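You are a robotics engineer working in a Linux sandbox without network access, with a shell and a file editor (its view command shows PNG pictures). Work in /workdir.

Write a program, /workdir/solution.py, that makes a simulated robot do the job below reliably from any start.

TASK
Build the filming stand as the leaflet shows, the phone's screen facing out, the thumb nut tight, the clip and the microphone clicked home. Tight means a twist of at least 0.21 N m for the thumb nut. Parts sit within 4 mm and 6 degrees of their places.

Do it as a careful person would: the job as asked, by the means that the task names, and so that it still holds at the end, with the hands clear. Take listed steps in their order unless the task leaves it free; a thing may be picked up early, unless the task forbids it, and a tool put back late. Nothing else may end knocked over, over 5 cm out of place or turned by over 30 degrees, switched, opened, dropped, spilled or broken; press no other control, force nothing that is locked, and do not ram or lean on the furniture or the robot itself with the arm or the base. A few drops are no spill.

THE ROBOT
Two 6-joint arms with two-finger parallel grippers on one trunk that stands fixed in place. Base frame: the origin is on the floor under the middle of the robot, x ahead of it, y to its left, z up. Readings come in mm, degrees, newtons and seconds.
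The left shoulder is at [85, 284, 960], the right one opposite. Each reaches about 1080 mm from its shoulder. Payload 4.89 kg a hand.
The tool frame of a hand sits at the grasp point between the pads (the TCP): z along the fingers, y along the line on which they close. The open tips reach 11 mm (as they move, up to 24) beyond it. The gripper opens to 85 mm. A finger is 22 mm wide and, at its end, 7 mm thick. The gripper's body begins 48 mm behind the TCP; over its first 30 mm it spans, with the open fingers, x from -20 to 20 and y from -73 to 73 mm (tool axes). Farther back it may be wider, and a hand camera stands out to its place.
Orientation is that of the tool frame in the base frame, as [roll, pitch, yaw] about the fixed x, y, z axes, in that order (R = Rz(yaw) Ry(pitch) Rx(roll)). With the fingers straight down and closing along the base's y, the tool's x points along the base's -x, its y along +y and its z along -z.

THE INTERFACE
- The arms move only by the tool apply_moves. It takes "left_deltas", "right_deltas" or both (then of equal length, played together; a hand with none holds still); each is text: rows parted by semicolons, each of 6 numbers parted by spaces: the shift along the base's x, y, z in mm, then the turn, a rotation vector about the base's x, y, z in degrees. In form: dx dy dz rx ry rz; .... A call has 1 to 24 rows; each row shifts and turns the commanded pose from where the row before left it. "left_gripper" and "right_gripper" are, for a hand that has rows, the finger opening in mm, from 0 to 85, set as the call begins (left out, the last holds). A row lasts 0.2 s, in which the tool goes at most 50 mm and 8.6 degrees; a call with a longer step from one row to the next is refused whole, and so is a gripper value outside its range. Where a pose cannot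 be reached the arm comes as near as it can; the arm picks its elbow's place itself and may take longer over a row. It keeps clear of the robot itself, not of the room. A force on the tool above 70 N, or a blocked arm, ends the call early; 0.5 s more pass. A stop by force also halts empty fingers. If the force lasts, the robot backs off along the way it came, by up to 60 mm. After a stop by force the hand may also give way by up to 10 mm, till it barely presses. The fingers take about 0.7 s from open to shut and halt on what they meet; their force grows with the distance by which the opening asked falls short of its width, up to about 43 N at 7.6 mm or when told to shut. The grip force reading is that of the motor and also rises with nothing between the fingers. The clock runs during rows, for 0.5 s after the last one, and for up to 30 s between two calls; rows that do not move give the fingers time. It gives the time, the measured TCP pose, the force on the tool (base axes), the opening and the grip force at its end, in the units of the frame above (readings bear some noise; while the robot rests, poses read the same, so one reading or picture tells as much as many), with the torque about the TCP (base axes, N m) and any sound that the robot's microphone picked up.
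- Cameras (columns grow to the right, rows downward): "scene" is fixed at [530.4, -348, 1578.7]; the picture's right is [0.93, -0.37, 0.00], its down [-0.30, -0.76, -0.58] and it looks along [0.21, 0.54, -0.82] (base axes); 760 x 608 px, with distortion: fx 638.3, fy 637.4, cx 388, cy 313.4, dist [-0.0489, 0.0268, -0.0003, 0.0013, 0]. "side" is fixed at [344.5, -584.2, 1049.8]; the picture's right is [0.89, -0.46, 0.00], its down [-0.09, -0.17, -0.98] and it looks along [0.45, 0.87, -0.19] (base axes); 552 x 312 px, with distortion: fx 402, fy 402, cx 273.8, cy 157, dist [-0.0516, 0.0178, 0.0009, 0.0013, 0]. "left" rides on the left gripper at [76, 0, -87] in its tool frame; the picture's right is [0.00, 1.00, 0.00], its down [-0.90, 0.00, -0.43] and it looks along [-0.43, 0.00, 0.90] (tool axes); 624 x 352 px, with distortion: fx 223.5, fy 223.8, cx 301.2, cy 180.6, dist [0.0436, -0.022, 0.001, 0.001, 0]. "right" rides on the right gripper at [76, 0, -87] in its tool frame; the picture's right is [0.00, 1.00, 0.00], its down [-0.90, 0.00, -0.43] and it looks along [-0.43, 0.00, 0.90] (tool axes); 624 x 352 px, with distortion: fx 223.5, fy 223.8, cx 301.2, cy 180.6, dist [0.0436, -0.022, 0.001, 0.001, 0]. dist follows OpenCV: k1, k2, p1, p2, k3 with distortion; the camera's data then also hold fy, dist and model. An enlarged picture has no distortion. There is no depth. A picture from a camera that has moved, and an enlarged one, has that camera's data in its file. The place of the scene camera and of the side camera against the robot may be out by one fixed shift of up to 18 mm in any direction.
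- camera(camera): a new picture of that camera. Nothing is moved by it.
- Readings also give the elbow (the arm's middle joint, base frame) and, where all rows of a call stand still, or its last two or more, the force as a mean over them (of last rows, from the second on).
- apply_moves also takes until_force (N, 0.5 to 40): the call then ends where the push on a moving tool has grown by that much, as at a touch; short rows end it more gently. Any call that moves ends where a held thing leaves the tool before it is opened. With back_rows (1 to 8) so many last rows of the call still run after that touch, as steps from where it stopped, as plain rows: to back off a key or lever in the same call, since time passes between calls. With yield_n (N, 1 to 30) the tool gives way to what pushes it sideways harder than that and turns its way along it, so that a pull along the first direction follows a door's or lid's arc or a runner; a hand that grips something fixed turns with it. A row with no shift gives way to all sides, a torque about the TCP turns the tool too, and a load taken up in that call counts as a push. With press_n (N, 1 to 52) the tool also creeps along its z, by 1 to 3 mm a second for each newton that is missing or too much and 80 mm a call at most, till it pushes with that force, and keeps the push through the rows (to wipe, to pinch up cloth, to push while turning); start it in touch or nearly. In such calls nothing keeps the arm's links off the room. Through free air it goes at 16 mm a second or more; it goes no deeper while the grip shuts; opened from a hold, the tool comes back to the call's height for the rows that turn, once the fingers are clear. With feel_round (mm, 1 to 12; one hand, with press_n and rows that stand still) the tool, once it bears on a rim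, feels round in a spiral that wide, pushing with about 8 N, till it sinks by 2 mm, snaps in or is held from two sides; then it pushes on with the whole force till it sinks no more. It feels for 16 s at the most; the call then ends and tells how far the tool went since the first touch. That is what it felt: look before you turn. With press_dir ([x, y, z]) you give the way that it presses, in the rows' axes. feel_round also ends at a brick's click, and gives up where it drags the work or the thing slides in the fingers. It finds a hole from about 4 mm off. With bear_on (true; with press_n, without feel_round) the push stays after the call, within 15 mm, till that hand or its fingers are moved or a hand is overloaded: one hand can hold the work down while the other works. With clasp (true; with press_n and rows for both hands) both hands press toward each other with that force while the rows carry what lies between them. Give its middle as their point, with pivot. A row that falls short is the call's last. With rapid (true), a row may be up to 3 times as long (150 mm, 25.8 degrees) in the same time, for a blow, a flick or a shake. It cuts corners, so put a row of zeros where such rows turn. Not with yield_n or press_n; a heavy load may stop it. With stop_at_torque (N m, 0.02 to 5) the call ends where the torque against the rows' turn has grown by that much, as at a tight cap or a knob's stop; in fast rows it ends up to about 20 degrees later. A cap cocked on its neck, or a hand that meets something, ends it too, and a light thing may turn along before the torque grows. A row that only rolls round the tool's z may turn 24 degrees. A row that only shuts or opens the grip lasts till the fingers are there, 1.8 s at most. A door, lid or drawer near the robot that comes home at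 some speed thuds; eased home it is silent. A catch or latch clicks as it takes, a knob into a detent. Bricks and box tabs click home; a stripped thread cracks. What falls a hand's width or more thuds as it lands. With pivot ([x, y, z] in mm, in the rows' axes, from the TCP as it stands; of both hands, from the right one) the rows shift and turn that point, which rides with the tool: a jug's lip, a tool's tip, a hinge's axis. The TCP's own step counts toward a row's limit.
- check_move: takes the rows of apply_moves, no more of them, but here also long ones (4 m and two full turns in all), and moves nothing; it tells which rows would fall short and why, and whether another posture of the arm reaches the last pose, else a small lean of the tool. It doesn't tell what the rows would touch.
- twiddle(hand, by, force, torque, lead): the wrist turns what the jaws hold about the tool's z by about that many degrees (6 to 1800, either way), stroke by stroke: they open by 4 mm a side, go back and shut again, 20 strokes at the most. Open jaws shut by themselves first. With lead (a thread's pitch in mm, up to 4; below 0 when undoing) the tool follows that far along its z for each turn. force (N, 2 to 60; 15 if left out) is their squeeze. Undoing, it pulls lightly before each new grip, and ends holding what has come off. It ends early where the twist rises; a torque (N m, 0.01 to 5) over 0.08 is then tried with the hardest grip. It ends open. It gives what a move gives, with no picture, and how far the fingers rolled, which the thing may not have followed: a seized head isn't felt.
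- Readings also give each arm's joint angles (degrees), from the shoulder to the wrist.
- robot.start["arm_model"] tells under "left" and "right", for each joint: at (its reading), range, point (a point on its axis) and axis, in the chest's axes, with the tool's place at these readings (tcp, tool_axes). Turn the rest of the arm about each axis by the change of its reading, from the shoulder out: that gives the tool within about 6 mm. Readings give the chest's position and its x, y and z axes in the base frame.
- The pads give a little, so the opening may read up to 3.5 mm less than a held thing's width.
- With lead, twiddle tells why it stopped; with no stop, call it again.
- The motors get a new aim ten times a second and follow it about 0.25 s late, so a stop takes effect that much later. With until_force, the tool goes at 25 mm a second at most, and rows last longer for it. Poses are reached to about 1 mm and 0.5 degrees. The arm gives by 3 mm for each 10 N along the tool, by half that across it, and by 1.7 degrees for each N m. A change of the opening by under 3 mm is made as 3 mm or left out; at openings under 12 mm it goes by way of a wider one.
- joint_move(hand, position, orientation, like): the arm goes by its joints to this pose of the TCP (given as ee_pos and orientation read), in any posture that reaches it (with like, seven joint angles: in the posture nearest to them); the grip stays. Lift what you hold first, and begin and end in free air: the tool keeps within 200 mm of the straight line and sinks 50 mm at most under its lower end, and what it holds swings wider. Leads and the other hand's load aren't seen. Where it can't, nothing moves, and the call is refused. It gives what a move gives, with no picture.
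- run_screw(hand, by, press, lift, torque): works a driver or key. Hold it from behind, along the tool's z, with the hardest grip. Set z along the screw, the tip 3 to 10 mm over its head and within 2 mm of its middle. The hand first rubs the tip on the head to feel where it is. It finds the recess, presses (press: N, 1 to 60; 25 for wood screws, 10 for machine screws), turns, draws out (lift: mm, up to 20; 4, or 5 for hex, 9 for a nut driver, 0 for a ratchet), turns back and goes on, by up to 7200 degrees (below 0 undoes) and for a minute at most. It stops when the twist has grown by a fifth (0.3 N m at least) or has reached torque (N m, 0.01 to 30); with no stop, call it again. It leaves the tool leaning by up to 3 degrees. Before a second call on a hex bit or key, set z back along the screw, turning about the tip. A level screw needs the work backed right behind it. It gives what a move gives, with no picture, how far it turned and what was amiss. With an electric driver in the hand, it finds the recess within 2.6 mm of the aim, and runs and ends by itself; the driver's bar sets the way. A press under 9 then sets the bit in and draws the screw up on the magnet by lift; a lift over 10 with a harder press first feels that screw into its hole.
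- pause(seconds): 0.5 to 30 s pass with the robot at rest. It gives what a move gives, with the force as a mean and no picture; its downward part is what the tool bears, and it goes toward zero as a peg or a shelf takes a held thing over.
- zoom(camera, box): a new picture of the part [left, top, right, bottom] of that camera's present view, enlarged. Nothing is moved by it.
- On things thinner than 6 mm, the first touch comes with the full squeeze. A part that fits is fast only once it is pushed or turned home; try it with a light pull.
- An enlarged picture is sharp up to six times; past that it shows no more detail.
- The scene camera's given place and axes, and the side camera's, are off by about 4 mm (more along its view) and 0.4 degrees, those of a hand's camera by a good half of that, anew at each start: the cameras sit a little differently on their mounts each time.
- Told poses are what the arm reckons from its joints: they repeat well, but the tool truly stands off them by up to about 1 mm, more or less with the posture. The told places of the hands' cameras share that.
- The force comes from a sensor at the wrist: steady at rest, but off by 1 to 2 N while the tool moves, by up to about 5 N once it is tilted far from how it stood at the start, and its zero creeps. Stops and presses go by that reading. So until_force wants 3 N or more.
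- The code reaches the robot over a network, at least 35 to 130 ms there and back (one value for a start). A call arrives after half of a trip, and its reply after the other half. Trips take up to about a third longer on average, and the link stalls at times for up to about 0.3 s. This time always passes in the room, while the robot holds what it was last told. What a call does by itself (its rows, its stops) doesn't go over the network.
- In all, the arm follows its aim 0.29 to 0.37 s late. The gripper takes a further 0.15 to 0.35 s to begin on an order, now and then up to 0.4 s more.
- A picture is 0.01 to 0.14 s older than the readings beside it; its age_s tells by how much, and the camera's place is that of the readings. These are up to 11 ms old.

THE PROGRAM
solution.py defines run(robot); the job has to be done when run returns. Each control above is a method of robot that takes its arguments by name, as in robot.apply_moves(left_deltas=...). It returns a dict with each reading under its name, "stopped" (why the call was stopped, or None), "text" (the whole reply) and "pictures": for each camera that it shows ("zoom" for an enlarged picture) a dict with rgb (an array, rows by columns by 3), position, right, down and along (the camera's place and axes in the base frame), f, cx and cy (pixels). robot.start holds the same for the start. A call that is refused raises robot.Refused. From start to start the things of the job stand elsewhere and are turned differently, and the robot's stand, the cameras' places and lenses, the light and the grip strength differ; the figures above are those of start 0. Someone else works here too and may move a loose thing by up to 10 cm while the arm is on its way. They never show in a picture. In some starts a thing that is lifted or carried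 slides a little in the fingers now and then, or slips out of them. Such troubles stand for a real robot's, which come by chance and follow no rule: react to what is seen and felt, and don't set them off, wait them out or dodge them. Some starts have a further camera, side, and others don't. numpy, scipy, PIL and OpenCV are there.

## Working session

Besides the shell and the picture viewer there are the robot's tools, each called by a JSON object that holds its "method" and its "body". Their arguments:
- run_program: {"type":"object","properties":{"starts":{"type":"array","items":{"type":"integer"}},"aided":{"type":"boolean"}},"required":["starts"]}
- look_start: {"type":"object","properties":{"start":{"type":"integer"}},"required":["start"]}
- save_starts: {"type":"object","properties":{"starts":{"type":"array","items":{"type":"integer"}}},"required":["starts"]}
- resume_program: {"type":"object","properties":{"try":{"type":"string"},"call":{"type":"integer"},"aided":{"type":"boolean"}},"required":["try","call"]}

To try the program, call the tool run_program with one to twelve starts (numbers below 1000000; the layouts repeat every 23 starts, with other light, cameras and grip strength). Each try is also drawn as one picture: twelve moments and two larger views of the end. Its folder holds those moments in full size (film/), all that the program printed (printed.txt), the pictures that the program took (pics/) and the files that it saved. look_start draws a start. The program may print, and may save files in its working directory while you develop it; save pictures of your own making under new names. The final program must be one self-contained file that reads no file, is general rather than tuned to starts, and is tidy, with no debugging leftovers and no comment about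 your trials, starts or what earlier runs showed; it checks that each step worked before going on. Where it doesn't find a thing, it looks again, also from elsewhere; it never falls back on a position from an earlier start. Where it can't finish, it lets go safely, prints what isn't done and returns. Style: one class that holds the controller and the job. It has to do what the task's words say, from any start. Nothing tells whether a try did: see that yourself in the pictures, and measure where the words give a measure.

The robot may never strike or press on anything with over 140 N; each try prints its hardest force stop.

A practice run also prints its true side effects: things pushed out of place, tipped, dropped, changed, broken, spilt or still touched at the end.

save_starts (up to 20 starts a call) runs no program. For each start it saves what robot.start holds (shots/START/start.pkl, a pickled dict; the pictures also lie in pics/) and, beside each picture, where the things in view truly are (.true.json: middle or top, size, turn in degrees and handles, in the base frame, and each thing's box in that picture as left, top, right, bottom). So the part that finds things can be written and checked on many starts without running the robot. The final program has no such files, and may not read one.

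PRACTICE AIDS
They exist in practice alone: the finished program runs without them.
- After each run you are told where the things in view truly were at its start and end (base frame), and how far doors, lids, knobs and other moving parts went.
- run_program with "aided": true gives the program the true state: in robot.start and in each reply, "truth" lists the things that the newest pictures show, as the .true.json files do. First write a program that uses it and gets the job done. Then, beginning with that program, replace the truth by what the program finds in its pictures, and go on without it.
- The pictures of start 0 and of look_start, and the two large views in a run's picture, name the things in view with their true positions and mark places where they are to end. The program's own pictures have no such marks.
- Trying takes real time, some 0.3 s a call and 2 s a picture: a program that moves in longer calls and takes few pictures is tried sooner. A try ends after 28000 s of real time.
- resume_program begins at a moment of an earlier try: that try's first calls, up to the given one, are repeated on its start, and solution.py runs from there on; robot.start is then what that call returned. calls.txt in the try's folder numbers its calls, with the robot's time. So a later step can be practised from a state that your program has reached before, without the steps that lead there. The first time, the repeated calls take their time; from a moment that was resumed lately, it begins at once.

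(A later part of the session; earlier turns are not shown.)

View /workdir/runs/016_start7/film.png

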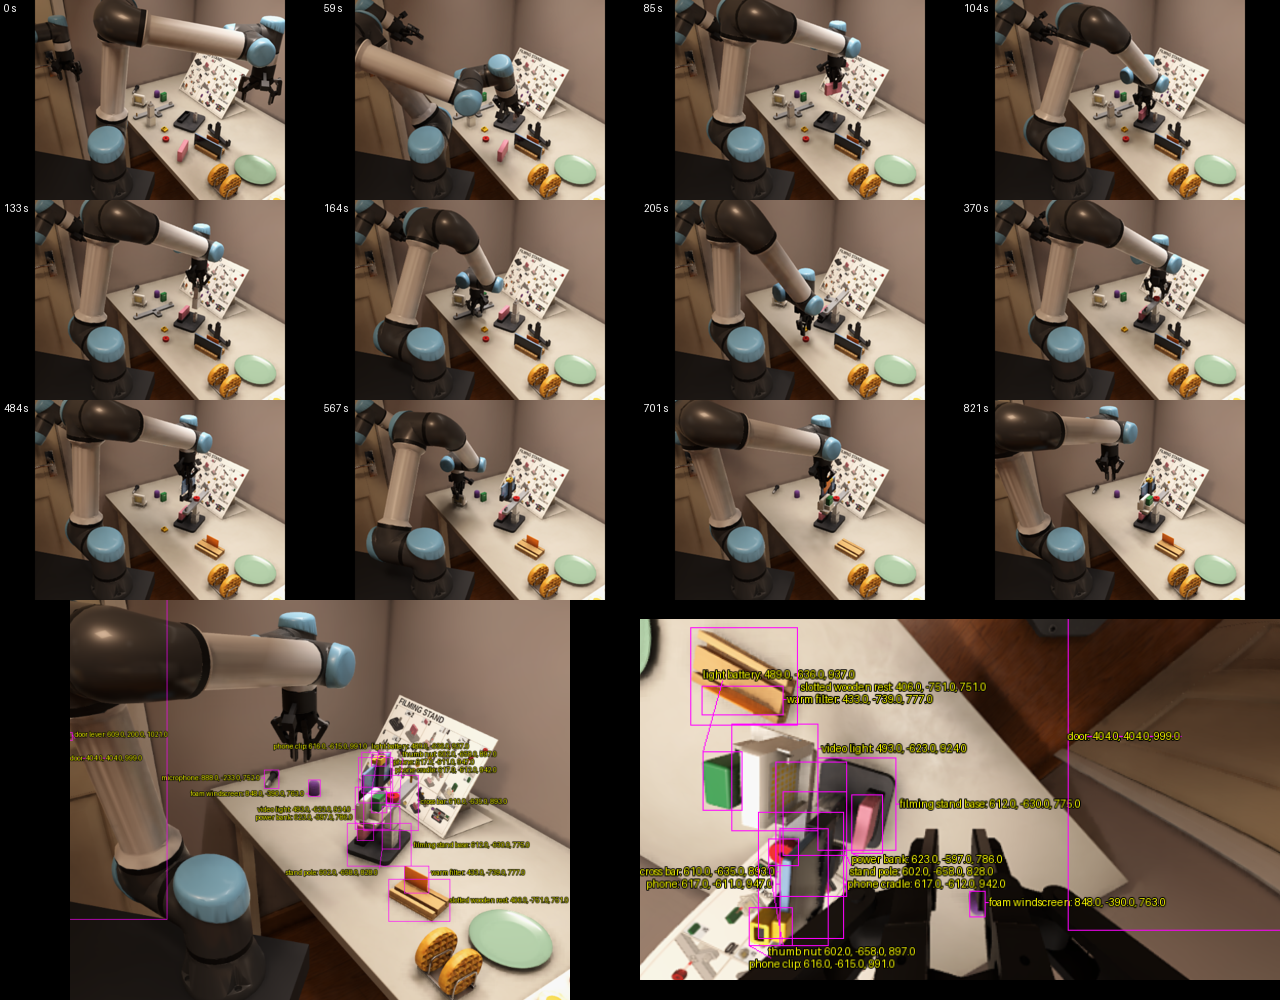

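```bash
cd /workdir; ls; wc -l src/*.py dev/*.py; cat src/z_job.py
```

```text
dev
pics
runs
shots
solution.py
src
start0
    78 src/a_head.py
   164 src/b_shape.py
    65 src/c_parts.py
   185 src/d_fit.py
    90 src/e_arm.py
   315 src/f_find.py
   135 src/g_plan.py
   196 src/h_grip.py
   708 src/z_job.py
    15 dev/cal1.py
    12 dev/cal2.py
    24 dev/cal3.py
    61 dev/dims.py
    42 dev/ex0.py
    20 dev/fake.py
    84 dev/hooks.py
    25 dev/leaf.py
    90 dev/lib0.py
     5 dev/make.py
    88 dev/mech.py
    12 dev/mont.py
    34 dev/par.py
     8 dev/show.py
    19 dev/t1.py
     7 dev/t10.py
     7 dev/t2.py
    14 dev/t3.py
    18 dev/t4.py
    14 dev/t5.py
    15 dev/t6.py
    18 dev/t7.py
    17 dev/t8.py
    23 dev/t9.py
    53 dev/tri1.py
    38 dev/u.py
    43 dev/vis.py
  2742 total


# ---------------------------------------------------------------- the job

SEARCH_ORDER = ('leaflet', 'base', 'bar', 'rest', 'phone', 'filter', 'bank', 'cradle', 'battery', 'foam',
                'nut', 'clip', 'mic', 'light', 'pole')
# How far a camera's pose may be off: as told, once it is calibrated, and against its own hand.
AS_TOLD = {'left': (2, 2, 4.5, 0.2, 0.2, 0.2), 'right': (2, 2, 4.5, 0.2, 0.2, 0.2), 'scene': (4, 4, 12, 0.3, 0.3, 0.3)}
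CALIBRATED = dict.fromkeys(AS_TOLD, (1.5, 1.5, 2, 0.12, 0.12, 0.12))
OWN_CAMERA = (0.6, 0.6, 1.0, 0.08, 0.08, 0.08)
# How far a part's pose may be off: in the fingers (tool axes), and on the stand.
IN_HAND = (2.5, 0.3, 2.5, 0.4, 4, 0.5)
ON_STAND = (2, 2, 0.7, 0.4, 0.4, 1.5)
FOUND = 0.33
GIVE = np.array([0.15, 0.15, 0.35])
SNAP_FITS = ('clip', 'mic')
NUT_TORQUE = 0.3
MOST_PUSH = 50.0
DETOUR = 4.0
SOFT_GRIPS = {'foam': 32.0}
# Parts that pass close by a taller neighbour come in from this far off along their y axis.
BYPASS = {'phone': -20, 'battery': 20}
SLACK = {'clip': 5.0, 'mic': 5.0}


class StandBuilder:
    """Controls the robot and builds the stand."""

    def __init__(self, robot):
        self.robot, self.reading = robot, robot.start
        self.lenses = robot.start['pictures']
        self.mount_errors = dict.fromkeys(AS_TOLD, np.eye(4))
        self.whites = dict.fromkeys(AS_TOLD, np.array([180.0, 169, 150]))
        self.table = None
        self.things = {}
        self.clutter = []
        self.mounted = []
        self.held = None
        self.clicked = self.slipped = False
        self.free = np.zeros(3)
        self.setbacks = {name: np.zeros((2, len(grips.pose))) for name, grips in GRIPS.items()}

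    # ---- readings and simple moves

    def call(self, control, **arguments):
        self.reading = getattr(self.robot, control)(**arguments)
        self.clicked |= any(sound in self.reading['text'] for sound in ('heard: snap', 'heard: click'))
        self.slipped |= 'left the tool' in (self.reading['stopped'] or '')
        return self.reading['stopped']

    def tool(self, hand):
        rotation = Rotation.from_euler('xyz', self.reading[hand + '_orientation'], degrees=True)
        return frame(rotation.as_matrix(), self.reading[hand + '_ee_pos'])

    def joints(self, hand):
        return np.delete(self.reading[hand + '_joint angles'], 2)

    def width(self, hand):
        return float(np.clip(self.reading[hand + '_width'], 0, 85))

    def force(self, hand):
        return np.array(self.reading[hand + '_wrist_force'])

    def rows(self, hand, steps, **options):
        text = '; '.join(' '.join(f'{number:.3f}' for number in step) for step in steps)
        return self.call('apply_moves', **{hand + '_deltas': text}, **options)

    def nudge(self, hand, way, **options):
        return self.rows(hand, [np.r_[way, 0, 0, 0] / 2] * 2, **options)

    def follow(self, hand, poses, **options):
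        """Leads the tool through poses, one row each; returns why it was stopped, if it was."""
        for first in range(0, len(poses), 24):
            path = [self.tool(hand), *poses[first:first + 24]]
            steps = np.array([pose_step(start, end) for start, end in zip(path, path[1:])])
            if np.linalg.norm(steps[0, :3]) > 49 or np.linalg.norm(steps[0, 3:]) > 8.5:
                return 'the tool is off its path'
            stopped = self.rows(hand, steps, **options)
            if stopped:
                return stopped
        return None

    def line(self, hand, goal, pace=15.0, **options):
        """Moves the tool straight to a pose, by pace (mm) a row."""
        start = self.tool(hand)
        step = pose_step(start, goal)
        count = int(max(np.linalg.norm(step[:3]) / pace, np.linalg.norm(step[3:]) / 5)) + 1
        return self.follow(hand, [apply_step(start, step * (i + 1) / count) for i in range(count)], **options)

    def settle(self, hand, goal):
        """Works off the small sideways error that friction in the joints leaves."""
        for _ in range(5):
            error = goal[:3, 3] - self.tool(hand)[:3, 3]
            if np.hypot(*error[:2]) < 0.35:
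                return
            self.nudge(hand, 0.6 * error)

    def ease(self, hand, free):
        """Gives way till the force on the tool is about what it was in free air."""
        for _ in range(3):
            extra = self.force(hand) - free
            if np.linalg.norm(extra) < 4:
                return
            self.nudge(hand, 0.8 * GIVE * extra)

    def grip(self, hand, opening):
        """Sets the fingers' opening and waits till they stand."""
        self.rows(hand, np.zeros((4, 6)), **{hand + '_gripper': float(opening)})
        for _ in range(3):
            before = self.width(hand)
            if abs(before - opening) < 1 or self.reading[hand + '_finger_force'] > 25:
                return
            self.call('pause', seconds=0.5)
            if abs(self.width(hand) - before) < 0.3:
                return

    # ---- moving through the room

    def known(self):
        """The poses of all things, a held one included."""
        if self.held is None:
            return dict(self.things)
        return self.things | {self.held.name: self.tool(self.held.hand) @ inverse(self.held.grip)}

    def tool_balls(self, hand):
        balls = hand_balls(self.width(hand))
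        if self.held is None or self.held.hand != hand:
            return balls
        part = PART_BALLS[self.held.name]
        return np.vstack([np.c_[place(inverse(self.held.grip), part[:, :3]), part[:, 3]], balls])

    def robot_balls(self):
        balls = [arm_balls(hand, self.joints(hand), hand_balls(self.width(hand))) for hand in HANDS]
        return tuple(map(np.concatenate, zip(*balls)))

    def obstacles(self, things):
        """The room and some things in it, as a list of (shape, pose)."""
        return ([(shape, np.eye(4)) for shape in TRUNK] + [(shape, self.table) for shape in ROOM + self.clutter]
                + [(SHAPES[name], pose) for name, pose in things.items()])

    def surroundings(self, hand, others=()):
        """All that an arm has to keep clear of; others are postures that the other arm is going to take."""
        postures = [self.joints(OTHER[hand]), *others]
        return self.obstacles(self.things) + [arm_obstacle(OTHER[hand], postures)]

    def travel(self, hand, goal):
        """Takes an arm to a posture through free air; tells whether it got there."""
        path = plan_path(hand, self.joints(hand), goal, self.tool_balls(hand), self.surroundings(hand),
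                         TABLE_HEIGHT + 165)
        if path is None or self.follow(hand, thin_out(tool_pose(hand, path))):
            return False
        return np.linalg.norm(self.tool(hand)[:3, 3] - tool_pose(hand, goal)[:3, 3]) < 10

    def park(self, hand, others=()):
        """Takes an arm well out of the way."""
        postures = parking_postures(hand)
        postures = postures[arm_gap(hand, postures, self.tool_balls(hand), self.surroundings(hand, others)) > 25]
        outward = (tool_pose(hand, postures) @ SIDE[hand])[:, 1, 3] * SIDE[hand][1, 1]
        costs = strain(postures) + np.abs(postures - self.joints(hand)).sum(1) / 300 + np.abs(outward + 520) / 150
        return any(self.travel(hand, postures[i]) for i in np.argsort(costs)[:4])

    def reach(self, hand, pose):
        """Takes the tool to a pose through free air, parking the other arm if it is in the way."""
        goal = joints_for(hand, pose)
        if np.isnan(goal[0]):
            return False
        if clearance(*arm_balls(hand, goal, self.tool_balls(hand)), self.surroundings(hand)[-1:]) > 15:
            if self.travel(hand, goal):
                return True
        self.park(OTHER[hand], np.linspace(self.joints(hand), goal, 4)[1:])
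        return self.travel(hand, goal)

    # ---- pictures

    def camera(self, source):
        lens = self.lenses[source]
        if source in HANDS:
            return self.tool(source) @ HAND_CAMERA @ self.mount_errors[source]
        return frame(np.c_[lens['right'], lens['down'], lens['along']], lens['position']) @ self.mount_errors[source]

    def view(self, source, boxes):
        """A view made of enlargements of some boxes, given as fractions of the camera's picture."""
        size = np.tile(self.lenses[source]['rgb'].shape[1::-1], 2)
        tiles = [self.robot.zoom(camera=source, box=[round(float(v), 1) for v in box * size])['pictures']['zoom']
                 for box in np.asarray(boxes)]
        view = make_view(source, stitch(tiles) if len(tiles) > 1 else tiles[0], self.camera(source),
                         *self.robot_balls(), self.known())
        white = None if self.table is None else table_white(view, self.table)
        view.white = self.whites[source] if white is None else white
        return view

    def panorama(self, source):
        return self.view(source, [(x, y, x + 0.52, y + 0.52) for x, y in product((0, 0.48), repeat=2)])

    def close_views(self, points, sources=tuple(AS_TOLD)):
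        """An enlarged view of some points from each camera that has them in sight."""
        views = []
        for source in sources:
            camera = self.camera(source)
            spots = picture_spots(self.lenses[source], place(inverse(camera), points))
            seen = ((spots > 0) & (spots < 1)).all(1) & past_balls(points, camera[:3, 3], *self.robot_balls())
            if seen.mean() > 0.25:
                low, high = spots[seen].min(0), spots[seen].max(0)
                half = np.clip(0.57 * (high - low).max(), 1 / 12, 0.5)
                middle = ((low + high) / 2).clip(half, 1 - half)
                views.append(self.view(source, [np.r_[middle - half, middle + half]]))
        return views

    def go_and_watch(self, hand, points, distances, elevations, shunned=(), others=()):
        """Takes a hand to where its camera sees most of some points, from another side than some shunned eyes.

        others: postures that the other arm is going to take, the first one while it is watched.
        """
        target, now = points.mean(0), self.joints(hand)
        postures, cameras = viewpoints(hand, target, distances, elevations)
        postures, cameras = np.vstack([[now], postures]), np.vstack([[self.camera(hand)], cameras])
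        eyes, spots = cameras[:, :3, 3], picture_spots(self.lenses[hand], place(inverse(cameras), points))
        seen = ((spots > 0.05) & (spots < (0.95, 0.85))).all(-1)
        costs = (strain(postures) + np.abs(postures - now).sum(1) / 500
                 + np.linalg.norm(eyes - target, axis=1) / 400 + 4 * (1 - seen.mean(1)))
        costs[0] -= 0.2
        for eye in shunned:
            costs += 5 * np.exp(-np.linalg.norm(unit(eyes - target) - unit(eye - target), axis=1) / 0.25)
        best = np.argsort(costs)[:900]
        best = best[arm_gap(hand, postures[best], self.tool_balls(hand), self.surroundings(hand, others)) > 25][:80]
        other = OTHER[hand]
        balls = arm_balls(other, others[0] if len(others) else self.joints(other), hand_balls(self.width(other)))
        for i in best:
            own = arm_balls(hand, postures[i], self.tool_balls(hand))
            costs[i] += 4 * np.mean(seen[i] & ~(past_balls(points, eyes[i], *balls) & past_balls(points, eyes[i], *own)))
        return any(i == 0 or self.travel(hand, postures[i]) for i in sorted(best, key=costs.__getitem__)[:4])

    # ---- finding the parts

    def survey(self):
        """Finds the table and looks it over from several sides."""
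        views = [self.panorama(source) for source in ('scene', *HANDS)]
        self.table = find_table(views)[0]
        self.clutter = UNSURVEYED
        for hand, across in zip(HANDS, (-400, 0)):
            area = grid(np.linspace(-280, 280, 6) + across, np.linspace(-330, 150, 5)).reshape(-1, 3)
            for _ in range(2):
                eyes = [view.camera[:3, 3] for view in views if view.source in HANDS]
                if self.go_and_watch(hand, place(self.table, area), (400, 470, 550, 650), (45, 55, 65, 75, 85), eyes):
                    views.append(self.panorama(hand))
        return views

    def search(self, name, views, around=None, radius=0.0, fallen=False, mounts=None):
        """The best pose for a thing on the table, or near a point of it, and its score."""
        cell = 10.0 if name == 'leaflet' else 5.0 if around is None else 4.0
        spots = place(self.table, grid(np.arange(-670, 670, cell), np.arange(-355, 355, cell))).reshape(-1, 3)[:, :2]
        if around is not None:
            spots = spots[np.linalg.norm(spots - around[:2], axis=1) < radius]
        found = [(None, 0.0)]
        for resting in RESTING[name] if fallen else AS_LAID_OUT.get(name, [np.eye(4)]):
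            poses = table_poses(name, resting, spots, views, cell)
            found.append(best_pose(name, poses, views, play(name, resting), cell, mounts))
        if name in SLOT_PARTS and 'rest' in self.things:
            found.append(best_pose(name, slot_poses(self.things['rest']), views, SLOTTED, 3.0, mounts))
        return max(found, key=lambda result: result[1])

    def calibrate(self, views):
        """Fits the cameras' mounting errors together with the poses of the things found so far."""
        guesses = [guess(name, pose, play(name, pose), views) for name, pose in without(self.things, 'leaflet').items()]
        errors = fit(guesses, AS_TOLD, reach=4)
        self.things.update({item.name: item.pose for item in guesses})
        self.correct(views, errors)

    def correct(self, views, errors):
        for source, error in errors.items():
            self.mount_errors[source] = self.mount_errors[source] @ error
            for view in views:
                if view.source == source:
                    view.camera = view.camera @ error

    def take_stock(self, views):
        """Finds the parts and all else on the table, and calibrates the cameras by them."""
        for source in AS_TOLD:
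            whites = [table_white(view, self.table) for view in views if view.source == source]
            whites = [white for white in whites if white is not None]
            if whites:
                self.whites[source] = np.median(whites, axis=0)
        for view in views:
< truncated lines 329-440 >
..., later if thorough else None).cost
            if name in SLOT_PARTS and thorough:
                taking = pick_options(name, things[name], later).cost
            detour = np.inf if name in SLOT_PARTS else seating.min() + DETOUR
            total += min((taking + seating).min(), detour, 30) ** 2
        return total ** 0.5

    def base_move(self, site, things):
        """The move of the base to a site among some things, and its cost."""
        room = self.obstacles(without(things, 'base'))
        taking, leaving = (grip_options('base', pose, LIFT, room, 35) for pose in (self.things['base'], site))
        costs = taking.cost + leaving.cost + self.setbacks['base']
        return plan_move('base', *np.unravel_index(costs.argmin(), costs.shape), taking, leaving, site), costs.min()

    def choose_site(self):
        """Where the base has all seats within reach, and the parts in its way there; None if it stands well."""
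        takings = {name: pick_options(name, self.things[name], self.obstacles(without(self.things, name))).cost
                   for name in SEATS}
        best, least, checks = None, self.site_cost(self.things, takings), 0
        if least < 11:
            return None
        loose = {name: self.things[name] for name in SEATS if name not in SLOT_PARTS}
        fixed = self.obstacles(without(self.things, 'base', *loose))
        for site, effort, blocking in base_sites(self.things['base'], self.table, fixed, loose)[:600]:
            if effort + 6 > least or (checks > 12 and least < 25):
                break
            things = without(self.things, *blocking) | {'base': site}
            if seat_options('nut', self.layout_before('nut', things)[1]).cost.min() > 2:
                continue
            if effort + 1 + self.site_cost(things, takings, False) < least:
                cost, checks = effort + self.base_move(site, things)[1] + self.site_cost(things, takings), checks + 1
                if cost < least:
                    best, least = (site, blocking), cost
        return best

    # ---- handling

    def make_way(self, move):
        """Puts the other arm clear of a move, and where it can watch the seat."""
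        name, other = move.name, OTHER[move.hand]
        target = self.layout_before(name, self.things)[1] if move.spot is None else move.spot
        rise = SEATS[name][2] + 8 if move.spot is None else 8
        start, end = self.things[name] @ move.take, target @ move.leave
        postures = joints_for(move.hand, np.array([
            shift(z=rise) @ end, end, shift(z=rise + 50) @ end, end @ shift(z=-move.back),
            start, start @ shift(z=-move.back), shift(z=170) @ start]))
        postures = postures[~np.isnan(postures[:, 0])]
        if move.spot is None:
            eyes = [(tool_pose(move.hand, postures[0]) @ HAND_CAMERA)[:3, 3], self.camera('scene')[:3, 3]]
            if self.go_and_watch(other, joint_points(name, shift(z=rise) @ target, target),
                                 (220, 300, 400, 520), (10, 25, 40), eyes, postures):
                return
        if arm_gap(other, self.joints(other), self.tool_balls(other), self.surroundings(other, postures)[-1:]) < 20:
            self.park(other, postures)

    def pick_up(self, move):
        """Measures a part from close by, grips it and lifts it; tells whether the hand has it."""
        name, hand = move.name, move.hand
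        hover = move.take @ shift(z=-move.back)
        self.grip(hand, move.opening)
        if not self.reach(hand, self.things[name] @ hover):
            return False
        if self.notice_changes(hand, name):
            move.outdated = True
            return False
        pose = self.things[name]
        part = guess(name, pose, play(name, pose), self.close_views(place(pose, PART_BALLS[name][:, :3]), [hand]))
        fit([part], reach=3)
        if part.support < 0.3:
            self.look_for(name, pose[:3, 3])
            return False
        self.things[name], goal = part.pose, part.pose @ move.take
        self.line(hand, part.pose @ hover)
        if not self.line(hand, goal, pace=5, until_force=8):
            self.settle(hand, goal)
            off = to_twist(inverse(goal) @ self.tool(hand)) * [1, 0, 1, 0, 1, 0]
            self.grip(hand, SOFT_GRIPS.get(name, 0))
            self.held = SimpleNamespace(name=name, hand=hand, width=move.width, grip=move.leave @ from_twist(off),
                                        origin=goal @ inverse(move.leave))
            self.slipped = False
            if self.holding():
                del self.things[name]
                self.line(hand, shift(z=LIFT) @ self.tool(hand), pace=8)
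                return True
        self.let_go(move)
        return False

    def holding(self):
        off = abs(self.width(self.held.hand) - SOFT_GRIPS.get(self.held.name, self.held.width))
        return not self.slipped and off < min(4, 0.7 * self.held.width)

    def let_go(self, move):
        """Opens the fingers and draws the hand back."""
        self.held = None
        self.grip(move.hand, opening_for(move.width))
        self.line(move.hand, self.tool(move.hand) @ shift(z=-move.back))

    def gauge(self, target, parent=None, earlier=()):
        """Measures the held part in the fingers, together with what it goes on; returns the views."""
        name, hand = self.held.name, self.held.hand
        tool, pose = self.tool(hand), self.known()[name]
        views = self.close_views(joint_points(name, pose, target))
        guesses = [guess(name, pose, IN_HAND, views, tool)]
        if parent:
            guesses.append(guess(parent, self.things[parent], ON_STAND, [*views, *earlier], target))
        fit(guesses, CALIBRATED | {hand: OWN_CAMERA}, reach=3)
        self.held.grip = inverse(guesses[0].pose) @ tool
        if parent:
            self.move_along(parent, guesses[1].pose @ inverse(self.things[parent]))
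        return [view for view in views if view.source == hand]

    def move_along(self, name, motion):
        """Corrects the pose of a part of the stand and of all that sits on it."""
        self.things[name] = motion @ self.things[name]
        for part in self.mounted:
            if SEATS[part][0] == name:
                self.move_along(part, motion)

    def height_over(self, target):
        return (inverse(target) @ self.known()[self.held.name])[2, 3]

    def lower(self, target, end, force, entry=0.0):
        """Lowers the held part toward a place till it bears on something; slowly where a touch is due."""
        heights = [self.height_over(target)]
        while heights[-1] > end:
            near = heights[-1] < end + 9 or abs(heights[-1] - entry) < 5
            heights.append(max(end, heights[-1] - (1.5 if near else 4)))
        self.follow(self.held.hand, list(target @ shift(z=heights[1:]) @ self.held.grip), until_force=force)
        return self.height_over(target)

    def put_down(self, move, spot):
        """Stands the held part on a spot; tells whether it did."""
        hand = move.hand
        if not self.reach(hand, shift(z=LIFT) @ spot @ self.held.grip) or not self.holding():
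            return False
        self.gauge(spot)
        self.line(hand, shift(z=25) @ spot @ self.held.grip)
        self.settle(hand, shift(z=25) @ spot @ self.held.grip)
        free = self.force(hand)
        self.line(hand, shift(z=6) @ spot @ self.held.grip, pace=4, until_force=8)
        if not self.reading['stopped']:
            self.line(hand, shift(z=-4) @ spot @ self.held.grip, pace=1.5, until_force=8)
        if not self.holding() or (self.known()[move.name] - spot)[2, 3] > 6:
            self.line(hand, shift(z=LIFT) @ spot @ self.held.grip)
            return False
        self.ease(hand, free)
        self.things[move.name] = spot
        self.let_go(move)
        return True

    def seat_of(self, name):
        return self.things[SEATS[name][0]] @ SEATS[name][1]

    def come_over(self, move):
        """Brings the held part over its seat by way of a pose from which the seat shows; returns the views."""
        name, hand, depth = move.name, move.hand, SEATS[move.name][2]
        things = self.obstacles(self.things)
        for aside, rise in product((50, 25, 0), (40, 30, 20)):
            above = shift(0, BYPASS.get(name, 0), depth + rise)
            tool = self.seat_of(name) @ above @ self.held.grip
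            way = shift(*(unit(tool[:3, 0] * [1, 1, 0])[:, None] * np.linspace(-aside, 0, 4))) @ tool
            joints = joints_for(hand, way)
            if strain(joints).max() < 3 and arm_gap(hand, joints, self.tool_balls(hand), things).min() > 10:
                break
        if not self.reach(hand, way[0]) or not self.holding():
            return None
        views = self.gauge(self.seat_of(name), SEATS[name][0])
        self.line(hand, self.seat_of(name) @ above @ self.held.grip)
        return views

    def insert(self, move, views):
        """Lines the held part up with its seat and lowers it in; tells whether it went in."""
        name, hand = move.name, move.hand
        parent, _, depth = SEATS[name]
        end = LET_GO[name] - (name != 'filter') * 4
        for attempt in range(4):
            self.line(hand, self.seat_of(name) @ shift(z=depth + 9) @ self.held.grip, pace=5, until_force=8)
            if not self.holding():
                return False
            self.gauge(self.seat_of(name), parent, views)
            entry = self.seat_of(name) @ shift(z=depth + 3) @ self.held.grip
            self.line(hand, entry, pace=4)
            self.settle(hand, entry)
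            self.free = self.force(hand)
            height = self.lower(self.seat_of(name), end, 7, depth)
            for _ in range(2):
                if height > LET_GO[name] + SLACK.get(name, 2.5) and self.holding():
                    if height < depth - 4:
                        self.ease(hand, self.free)
                    elif attempt:
                        self.rows(hand, np.zeros((6, 6)), press_n=9, press_dir=[0, 0, -1], feel_round=4)
                    else:
                        break
                    aside = (self.known()[name] - self.seat_of(name))[:2, 3]
                    self.move_along(parent, shift(*aside))
                    height = self.lower(self.seat_of(name), end, 12)
            if height <= LET_GO[name] + SLACK.get(name, 2.5):
                return True
        return False

    def press_home(self, hand):
        """Pushes straight down, harder and harder, till a click is heard."""
        for _ in range(25):
            if self.clicked or (self.force(hand) - self.free)[2] > MOST_PUSH or self.nudge(hand, (0, 0, -1.6)):
                break
        return self.clicked

    def tighten(self, hand):
        """Screws the held nut down; tells whether it is tight."""
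        joints = self.joints(hand)
        for _ in range(6):
            self.call('twiddle', hand=hand, by=1800, force=15, torque=NUT_TORQUE, lead=1.25)
            if 'rose to the torque' in self.reading['text']:
                return self.height_over(self.seat_of('nut')) < 3.5
        return False

    def put_on(self, move):
        """Mounts the held part; tells whether it sits."""
        name, hand = move.name, move.hand
        self.clicked = False
        views = self.come_over(move)
        if views is None or not self.insert(move, views):
            return False
        if name in SNAP_FITS:
            self.press_home(hand)
        self.ease(hand, self.free)
        if name == 'nut':
            self.tighten(hand)
        self.things[name] = self.seat_of(name)
        self.mounted.append(name)
        self.let_go(move)
        self.offset(name)
        return True

    def offset(self, name):
        """Measures by what shifts and turns a mounted part is off its place; None if it doesn't show there."""
        parent, seat = SEATS[name][0], self.seat_of(name)
        views = self.close_views(joint_points(name, seat, seat @ shift(z=-15), 200))
        part = guess(name, seat, (2, 2, 4, 2, 2, 3), views, seat)
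        host = guess(parent, self.things[parent], ON_STAND, views, seat)
        fit([part, host], CALIBRATED, reach=3)
        return to_twist(inverse(host.pose @ SEATS[name][1]) @ part.pose) if part.support > 0.3 else None

    def carry(self, move):
        """Carries out a move; tells whether the part has arrived."""
        name, hand = move.name, move.hand
        self.make_way(move)
        if self.pick_up(move):
            if self.put_on(move) if move.spot is None else self.put_down(move, move.spot):
                return True
            if self.holding():
                self.line(hand, shift(z=30) @ self.tool(hand))
                if not self.put_down(move, self.held.origin) and self.holding():
                    raise RuntimeError(f'the {name} can be neither mounted nor put back')
            if self.held:
                self.held, lost_at = None, self.tool(hand)[:3, 3]
                self.grip(hand, 85)
                self.look_for(name, lost_at)
                return False
        if not move.outdated:
            self.setbacks[name][HANDS.index(hand), move.index] += 2
        return False

    # ---- the steps

    def bring(self, name, early=False):
        """Mounts a part; if early, only moves it where the growing stand would be in the way."""
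        for _ in range(8):
            if name == 'phone':
                self.face_phone()
            move = self.next_move(name)
            if early and (move is None or move.spot is None):
                return
            if move is None:
                raise RuntimeError(f'the {name} is out of reach')
            if self.carry(move) and move.spot is None:
                return
        raise RuntimeError(f'the {name} would not go on')

    def move_base(self, site, blocking):
        for name in (*blocking, 'base'):
            for _ in range(4):
                move = self.base_move(site, self.things)[0] if name == 'base' else self.next_move(name, site)
                if move and self.carry(move):
                    break
            else:
                raise RuntimeError(f'the {name} could not be moved')

    def build(self):
        self.take_stock(self.survey())
        for name in ('base', *SEATS):
            if name not in self.things:
                self.look_for(name)
        choice = self.choose_site()
        if choice:
            self.move_base(*choice)
        for name in SEATS:
            if name == 'bar':
                for part in list(SEATS)[3:]:
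                    if part not in SLOT_PARTS:
                        self.bring(part, early=True)
            self.bring(name)

    def run(self):
        try:
            self.build()
        except (RuntimeError, self.robot.Refused) as trouble:
            print(f'Stopped: {trouble}. Not mounted:', ', '.join(name for name in SEATS if name not in self.mounted))
        for hand in HANDS:
            self.park(hand)


def run(robot):
    StandBuilder(robot).run()
```

```bash
cd /workdir; sed -n 322,442p src/z_job.py; cat dev/hooks.py dev/make.py
```

```text
        views, here, changed = [self.view(hand, [(0, 0, 1, 1)])], self.things[name][:3, 3], False
        for other in SEARCH_ORDER[1:]:
            pose = self.things.get(other)
            if pose is None or other in self.mounted or (other == 'base' and self.mounted):
                continue
            (score,), (shown,) = evidence(other, pose[None], views, 3.0)
            if other == name or (np.linalg.norm(pose[:3, 3] - here) < 220 and shown > 0.3 and score < 0.35):
                found, merit = self.search(other, views, place(pose, CORES[other][0]), 125)
                if merit > FOUND + 0.1 and evidence(other, found[None], views, 3.0)[0][0] > score + 0.12:
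                    self.things[other] = views[0].things[other] = found
                    changed = True
        return changed

    def face_phone(self):
        """Makes sure which face of the phone is its screen."""
        pose, votes = self.things['phone'], 0.0
        face = place(pose, grid(np.linspace(-66, 66, 4), np.array([30, 60.0])).reshape(-1, 3)[:, [0, 2, 1]])
        eyes = list(place(pose, [(300, 0, 200), (-300, 0, 200), (200, 0, 300), (-200, 0, 300), (0, 0, 300)]))
        hands = sorted(HANDS, key=lambda hand: np.linalg.norm(place(SIDE[hand], ARM_FOOT) - pose[:3, 3]))
        for hand in hands[0], *hands, *hands:
            if self.go_and_watch(hand, face, (250, 330, 430), (25, 35, 45), eyes):
                view = self.view(hand, [(0, 0, 1, 1)])
                eyes.append(view.camera[:3, 3])
                votes += screen_votes(pose, view)
                if abs(votes) > 0.45:
                    break
        self.things['phone'] = pose if votes >= 0 else pose @ turn('z', 180)

    # ---- planning

    def layout_before(self, name, things):
        """The other things as they will stand when a part's turn comes, and that part's place."""
        things = dict(things)
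        for part, (parent, seat, _) in SEATS.items():
            if part == name:
                return self.obstacles(without(things, name)), things[parent] @ seat
            if part not in self.mounted:
                things[part] = things[parent] @ seat

    def next_move(self, name, site=None):
        """The move of a part to its seat, or else to a spot from which its seat is easier to reach.

        With a site, the part has to make room for the base there.
        """
        later, seat = self.layout_before(name, self.things if site is None else self.things | {'base': site})
        now, here = self.obstacles(without(self.things, name)), self.things[name]
        taking, seating = pick_options(name, here, later), seat_options(name, seat, later)
        direct = taking.cost + seating.cost + self.setbacks[name] + (0 if site is None else np.inf)
        if direct.min() > seating.cost.min() + DETOUR:
            spots = [here] + free_spots(name, self.table, now + later, lean(here) < 10)
            options = [pick_options(name, here, now)] + [grip_options(name, spot, LIFT) for spot in spots[1:]]
            lying, unchecked = lean(np.array(spots)) > 10, np.arange(len(spots)) > 0
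            for _ in range(60):
                costs = np.array([option.cost for option in options]) + (lying + 0.3 * unchecked)[:, None, None]
                costs[0] += self.setbacks[name]
                route = cheapest_route(costs, np.r_[direct.min() + lying[0], (costs[1:] + seating.cost).min((1, 2))])
                if not route:
                    break
                states = [state for state, _, _ in route if unchecked[state]]
                if not states:
                    state, hand, index = route[0]
                    return plan_move(name, hand, index, options[0], options[state], spots[state])
                for state in states:
                    options[state], unchecked[state] = grip_options(name, spots[state], LIFT, now + later), False
        if np.isfinite(direct.min()):
            return plan_move(name, *np.unravel_index(direct.argmin(), direct.shape), taking, seating)
        return None

    def site_cost(self, things, takings, thorough=True):
        """How hard the whole job is in a layout."""
        total = 0.0
        for name, taking in takings.items():
            later, seat = self.layout_before(name, things)
            seating = seat_options(name, seat, later if thorough else None).cost
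            if name in SLOT_PARTS and thorough:
                taking = pick_options(name, things[name], later).cost
            detour = np.inf if name in SLOT_PARTS else seating.min() + DETOUR
            total += min((taking + seating).min(), detour, 30) ** 2
        return total ** 0.5

    def base_move(self, site, things):
        """The move of the base to a site among some things, and its cost."""
        room = self.obstacles(without(things, 'base'))
        taking, leaving = (grip_options('base', pose, LIFT, room, 35) for pose in (self.things['base'], site))
        costs = taking.cost + leaving.cost + self.setbacks['base']
        return plan_move('base', *np.unravel_index(costs.argmin(), costs.shape), taking, leaving, site), costs.min()

    def choose_site(self):
        """Where the base has all seats within reach, and the parts in its way there; None if it stands well."""
        takings = {name: pick_options(name, self.things[name], self.obstacles(without(self.things, name))).cost
                   for name in SEATS}
        best, least, checks = None, self.site_cost(self.things, takings), 0
        if least < 11:
            return None
        loose = {name: self.things[name] for name in SEATS if name not in SLOT_PARTS}
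        fixed = self.obstacles(without(self.things, 'base', *loose))
        for site, effort, blocking in base_sites(self.things['base'], self.table, fixed, loose)[:600]:
            if effort + 6 > least or (checks > 12 and least < 25):
                break
            things = without(self.things, *blocking) | {'base': site}
            if seat_options('nut', self.layout_before('nut', things)[1]).cost.min() > 2:
                continue
            if effort + 1 + self.site_cost(things, takings, False) < least:
                cost, checks = effort + self.base_move(site, things)[1] + self.site_cost(things, takings), checks + 1
                if cost < least:
                    best, least = (site, blocking), cost
        return best

    # ---- handling

    def make_way(self, move):
        """Puts the other arm clear of a move, and where it can watch the seat."""
        name, other = move.name, OTHER[move.hand]
        target = self.layout_before(name, self.things)[1] if move.spot is None else move.spot
        rise = SEATS[name][2] + 8 if move.spot is None else 8
        start, end = self.things[name] @ move.take, target @ move.leave
        postures = joints_for(move.hand, np.array([
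            shift(z=rise) @ end, end, shift(z=rise + 50) @ end, end @ shift(z=-move.back),
            start, start @ shift(z=-move.back), shift(z=170) @ start]))
        postures = postures[~np.isnan(postures[:, 0])]
        if move.spot is None:


# ================================================================ development hooks
import pickle, time, os, traceback
np.set_printoptions(precision=1, suppress=True, linewidth=200)
SHORT = {'filming stand base': 'base', 'power bank': 'bank', 'stand pole': 'pole', 'cross bar': 'bar', 'thumb nut': 'nut',
         'phone cradle': 'cradle', 'phone': 'phone', 'phone clip': 'clip', 'video light': 'light', 'light battery': 'battery',
         'warm filter': 'filter', 'microphone': 'mic', 'foam windscreen': 'foam'}
LOG = open('log.txt', 'w'); T0 = time.time(); G = SimpleNamespace(depth=0, n=0, b=None, pic=0)
def log(*a): print('%4d %4.0f %4.0f ' % (G.n, time.time() - T0, G.b.reading['time']) + '  ' * G.depth + ' '.join(map(str, a)), file=LOG, flush=True)
class Spy:
    def __init__(s, r): s.r = r; s.start = r.start; s.truth = {}; s.Refused = r.Refused
    def __getattr__(s, k):
        def f(**a):
            o = getattr(s.r, k)(**a); G.n += 1
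            for t in o.get('truth') or []: s.truth[SHORT.get(t['name'], t['name'])] = dict(t, call=G.n)
            keep = [l for l in o['text'].split('\n') if l and not l.startswith(('left_', 'right_', 'time', 'chest', 'truth', 'right joints', 'left joints', 'hardest', 'stops so', 'stopped in row'))]
            if keep and k != 'zoom': log('>>', k, ' | '.join(keep).replace('stopped: the force on the tool changed by as much as was asked', 'touch')[:300])
            return o
        return f
def draw(view, name, pose, im, col, err):
    shape = SHAPES[name]; pose = view.camera @ inverse(view.camera @ err) @ pose
    P = place(pose, shape.point[visible(shape, place(inverse(pose), view.camera[:3, 3]))])
    for u in project(view, P[unblocked(P, view.camera[:3, 3], without(view.things, name)) & in_sight(view, P)])[0].clip(-1e4, 1e4):
        cv2.circle(im, tuple((u * 16).astype(int)), 11, col, -1, cv2.LINE_AA, 4)
def slim(v): return dict(source=v.source, rgb=v.rgb, camera=v.camera, f=v.f, centre=v.centre, cover=v.cover.clip(0, 6e4).astype(np.uint16), things=v.things, white=v.white)
_fit = fit
def fit(guesses, mounts=None, reach=2.5):
    errors = _fit(guesses, mounts, reach)
    import inspect
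    who = inspect.stack()[1].function
    if who in ('pick_up', 'gauge', 'offset'):
        G.pic += 1; ims = []; views = []
        for item in guesses:
            t = G.b.robot.truth.get(item.name); e = ''
            if t and t['call'] > G.n - 4:
                d = place(item.pose, SHAPES[item.name].middle) - t['centre']; per = PERIODS[item.name] or 1e-9
                e = 'err %s yaw %.1f tilt %.1f/%s' % (d, (heading(item.pose) - t['yaw'] + per / 2) % per - per / 2, lean(item.pose), t['tilt'])
            log('fit%d' % G.pic, item.name, ''.join(v.source[0] for v in item.views), 'sup %.2f/%d' % (item.support, item.seen), item.change, e)
            views += [v for v in item.views if not any(v is w for w in views)]
        for v in views:
            im = (255 * (v.rgb / 255.) ** 0.75).astype(np.uint8)
            for item, col in zip(guesses, ((0, 255, 0), (255, 0, 255))):
                if any(v is w for w in item.views): draw(v, item.name, item.pose, im, col, errors[v.source])
            ims.append(cv2.resize(im, (624, 352)) if im.shape[0] < 400 else cv2.resize(im, (440, 352)))
        if ims: cv2.imwrite('fit%03d.jpg' % G.pic, np.hstack(ims)[..., ::-1])
        pickle.dump(dict(views=[slim(v) for v in views], mounts=mounts, reach=reach, truth=dict(G.b.robot.truth),
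                         guesses=[dict(name=g.name, pose=g.first, spread=g.spread, pivot=g.pivot, views=[[v is w for w in views].index(True) for v in g.views]) for g in guesses]), open('fit%03d.pkl' % G.pic, 'wb'))
    return errors
def brief(x):
    if isinstance(x, SimpleNamespace) and hasattr(x, 'take'): return '<%s %s #%d %s>' % (x.name, x.hand, x.index, 'seat' if x.spot is None else x.spot[:2, 3])
    if isinstance(x, np.ndarray): return str(x[:3, 3] if x.shape == (4, 4) else x if x.size < 7 else '..')
    if isinstance(x, (list, tuple)): return '[%d]' % len(x) if len(x) > 2 or not all(np.isscalar(v) or isinstance(v, np.ndarray) for v in x) else ' '.join(map(brief, x))
    if isinstance(x, dict): return '{}'
    return '%.2f' % x if isinstance(x, float) else str(x)
def wrap(name, before):
    inner = getattr(StandBuilder, name)
    def outer(self, *a, **k):
        if name == 'bring' and not k:
            pickle.dump({k: v for k, v in self.__dict__.items() if k not in ('robot', 'reading')}, open('state_%s_%d.pkl' % (a[0], G.n), 'wb'))
        if before: log(name, *map(brief, a))
        G.depth += before
        try: r = inner(self, *a, **k)
        finally: G.depth -= before
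        hand = self.held.hand if self.held else None
        extra = 'F %s w %.1f/%.0f' % (self.force(hand) - self.free, self.width(hand), self.reading[hand + '_finger_force']) if hand and name in ('lower', 'press_home', 'ease', 'pick_up', 'tighten') else ''
        if not before or r is False or extra: log(name, *([] if before else map(brief, a[:1])), '->', brief(r), extra)
        return r
    setattr(StandBuilder, name, outer)
for _n in ('bring', 'carry', 'pick_up', 'put_on', 'put_down', 'look_for', 'move_base', 'face_phone'): wrap(_n, 1)
for _n in ('lower', 'press_home', 'ease', 'tighten', 'offset', 'park', 'go_and_watch', 'notice_changes', 'choose_site', 'take_stock'): wrap(_n, 0)
def run(robot):
    b = G.b = StandBuilder.__new__(StandBuilder); spy = Spy(robot)
    try:
        if RESUME:
            b.__dict__.update(pickle.load(open(RESUME, 'rb'))); b.robot = spy; b.reading = robot.pause(seconds=0.5); G.n = int(RESUME[:-4].split('_')[-1]) + 1
            for name in SEATS:
                if name not in b.mounted:
                    b.bring(name)
                    if name == UNTIL: break
        else:
            b.__init__(spy); b.run()
    except Exception: traceback.print_exc(file=LOG); print(traceback.format_exc()[-600:])
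    print('mounted', len(b.mounted), 'calls', G.n, 'real %.0f' % (time.time() - T0), 'cpu %.0f' % time.process_time()); LOG.close()
import glob,sys
s=''.join(open(f).read() for f in sorted(glob.glob('/workdir/src/[a-z]_*.py')))
if sys.argv[1]!='final':
    s+='\nRESUME=%r;UNTIL=%r\n'%(sys.argv[2] if len(sys.argv)>2 else None,sys.argv[3] if len(sys.argv)>3 else None)+open('/workdir/dev/hooks.py').read()
open('/workdir/solution.py','w').write(s);compile(s,'s','exec')
```

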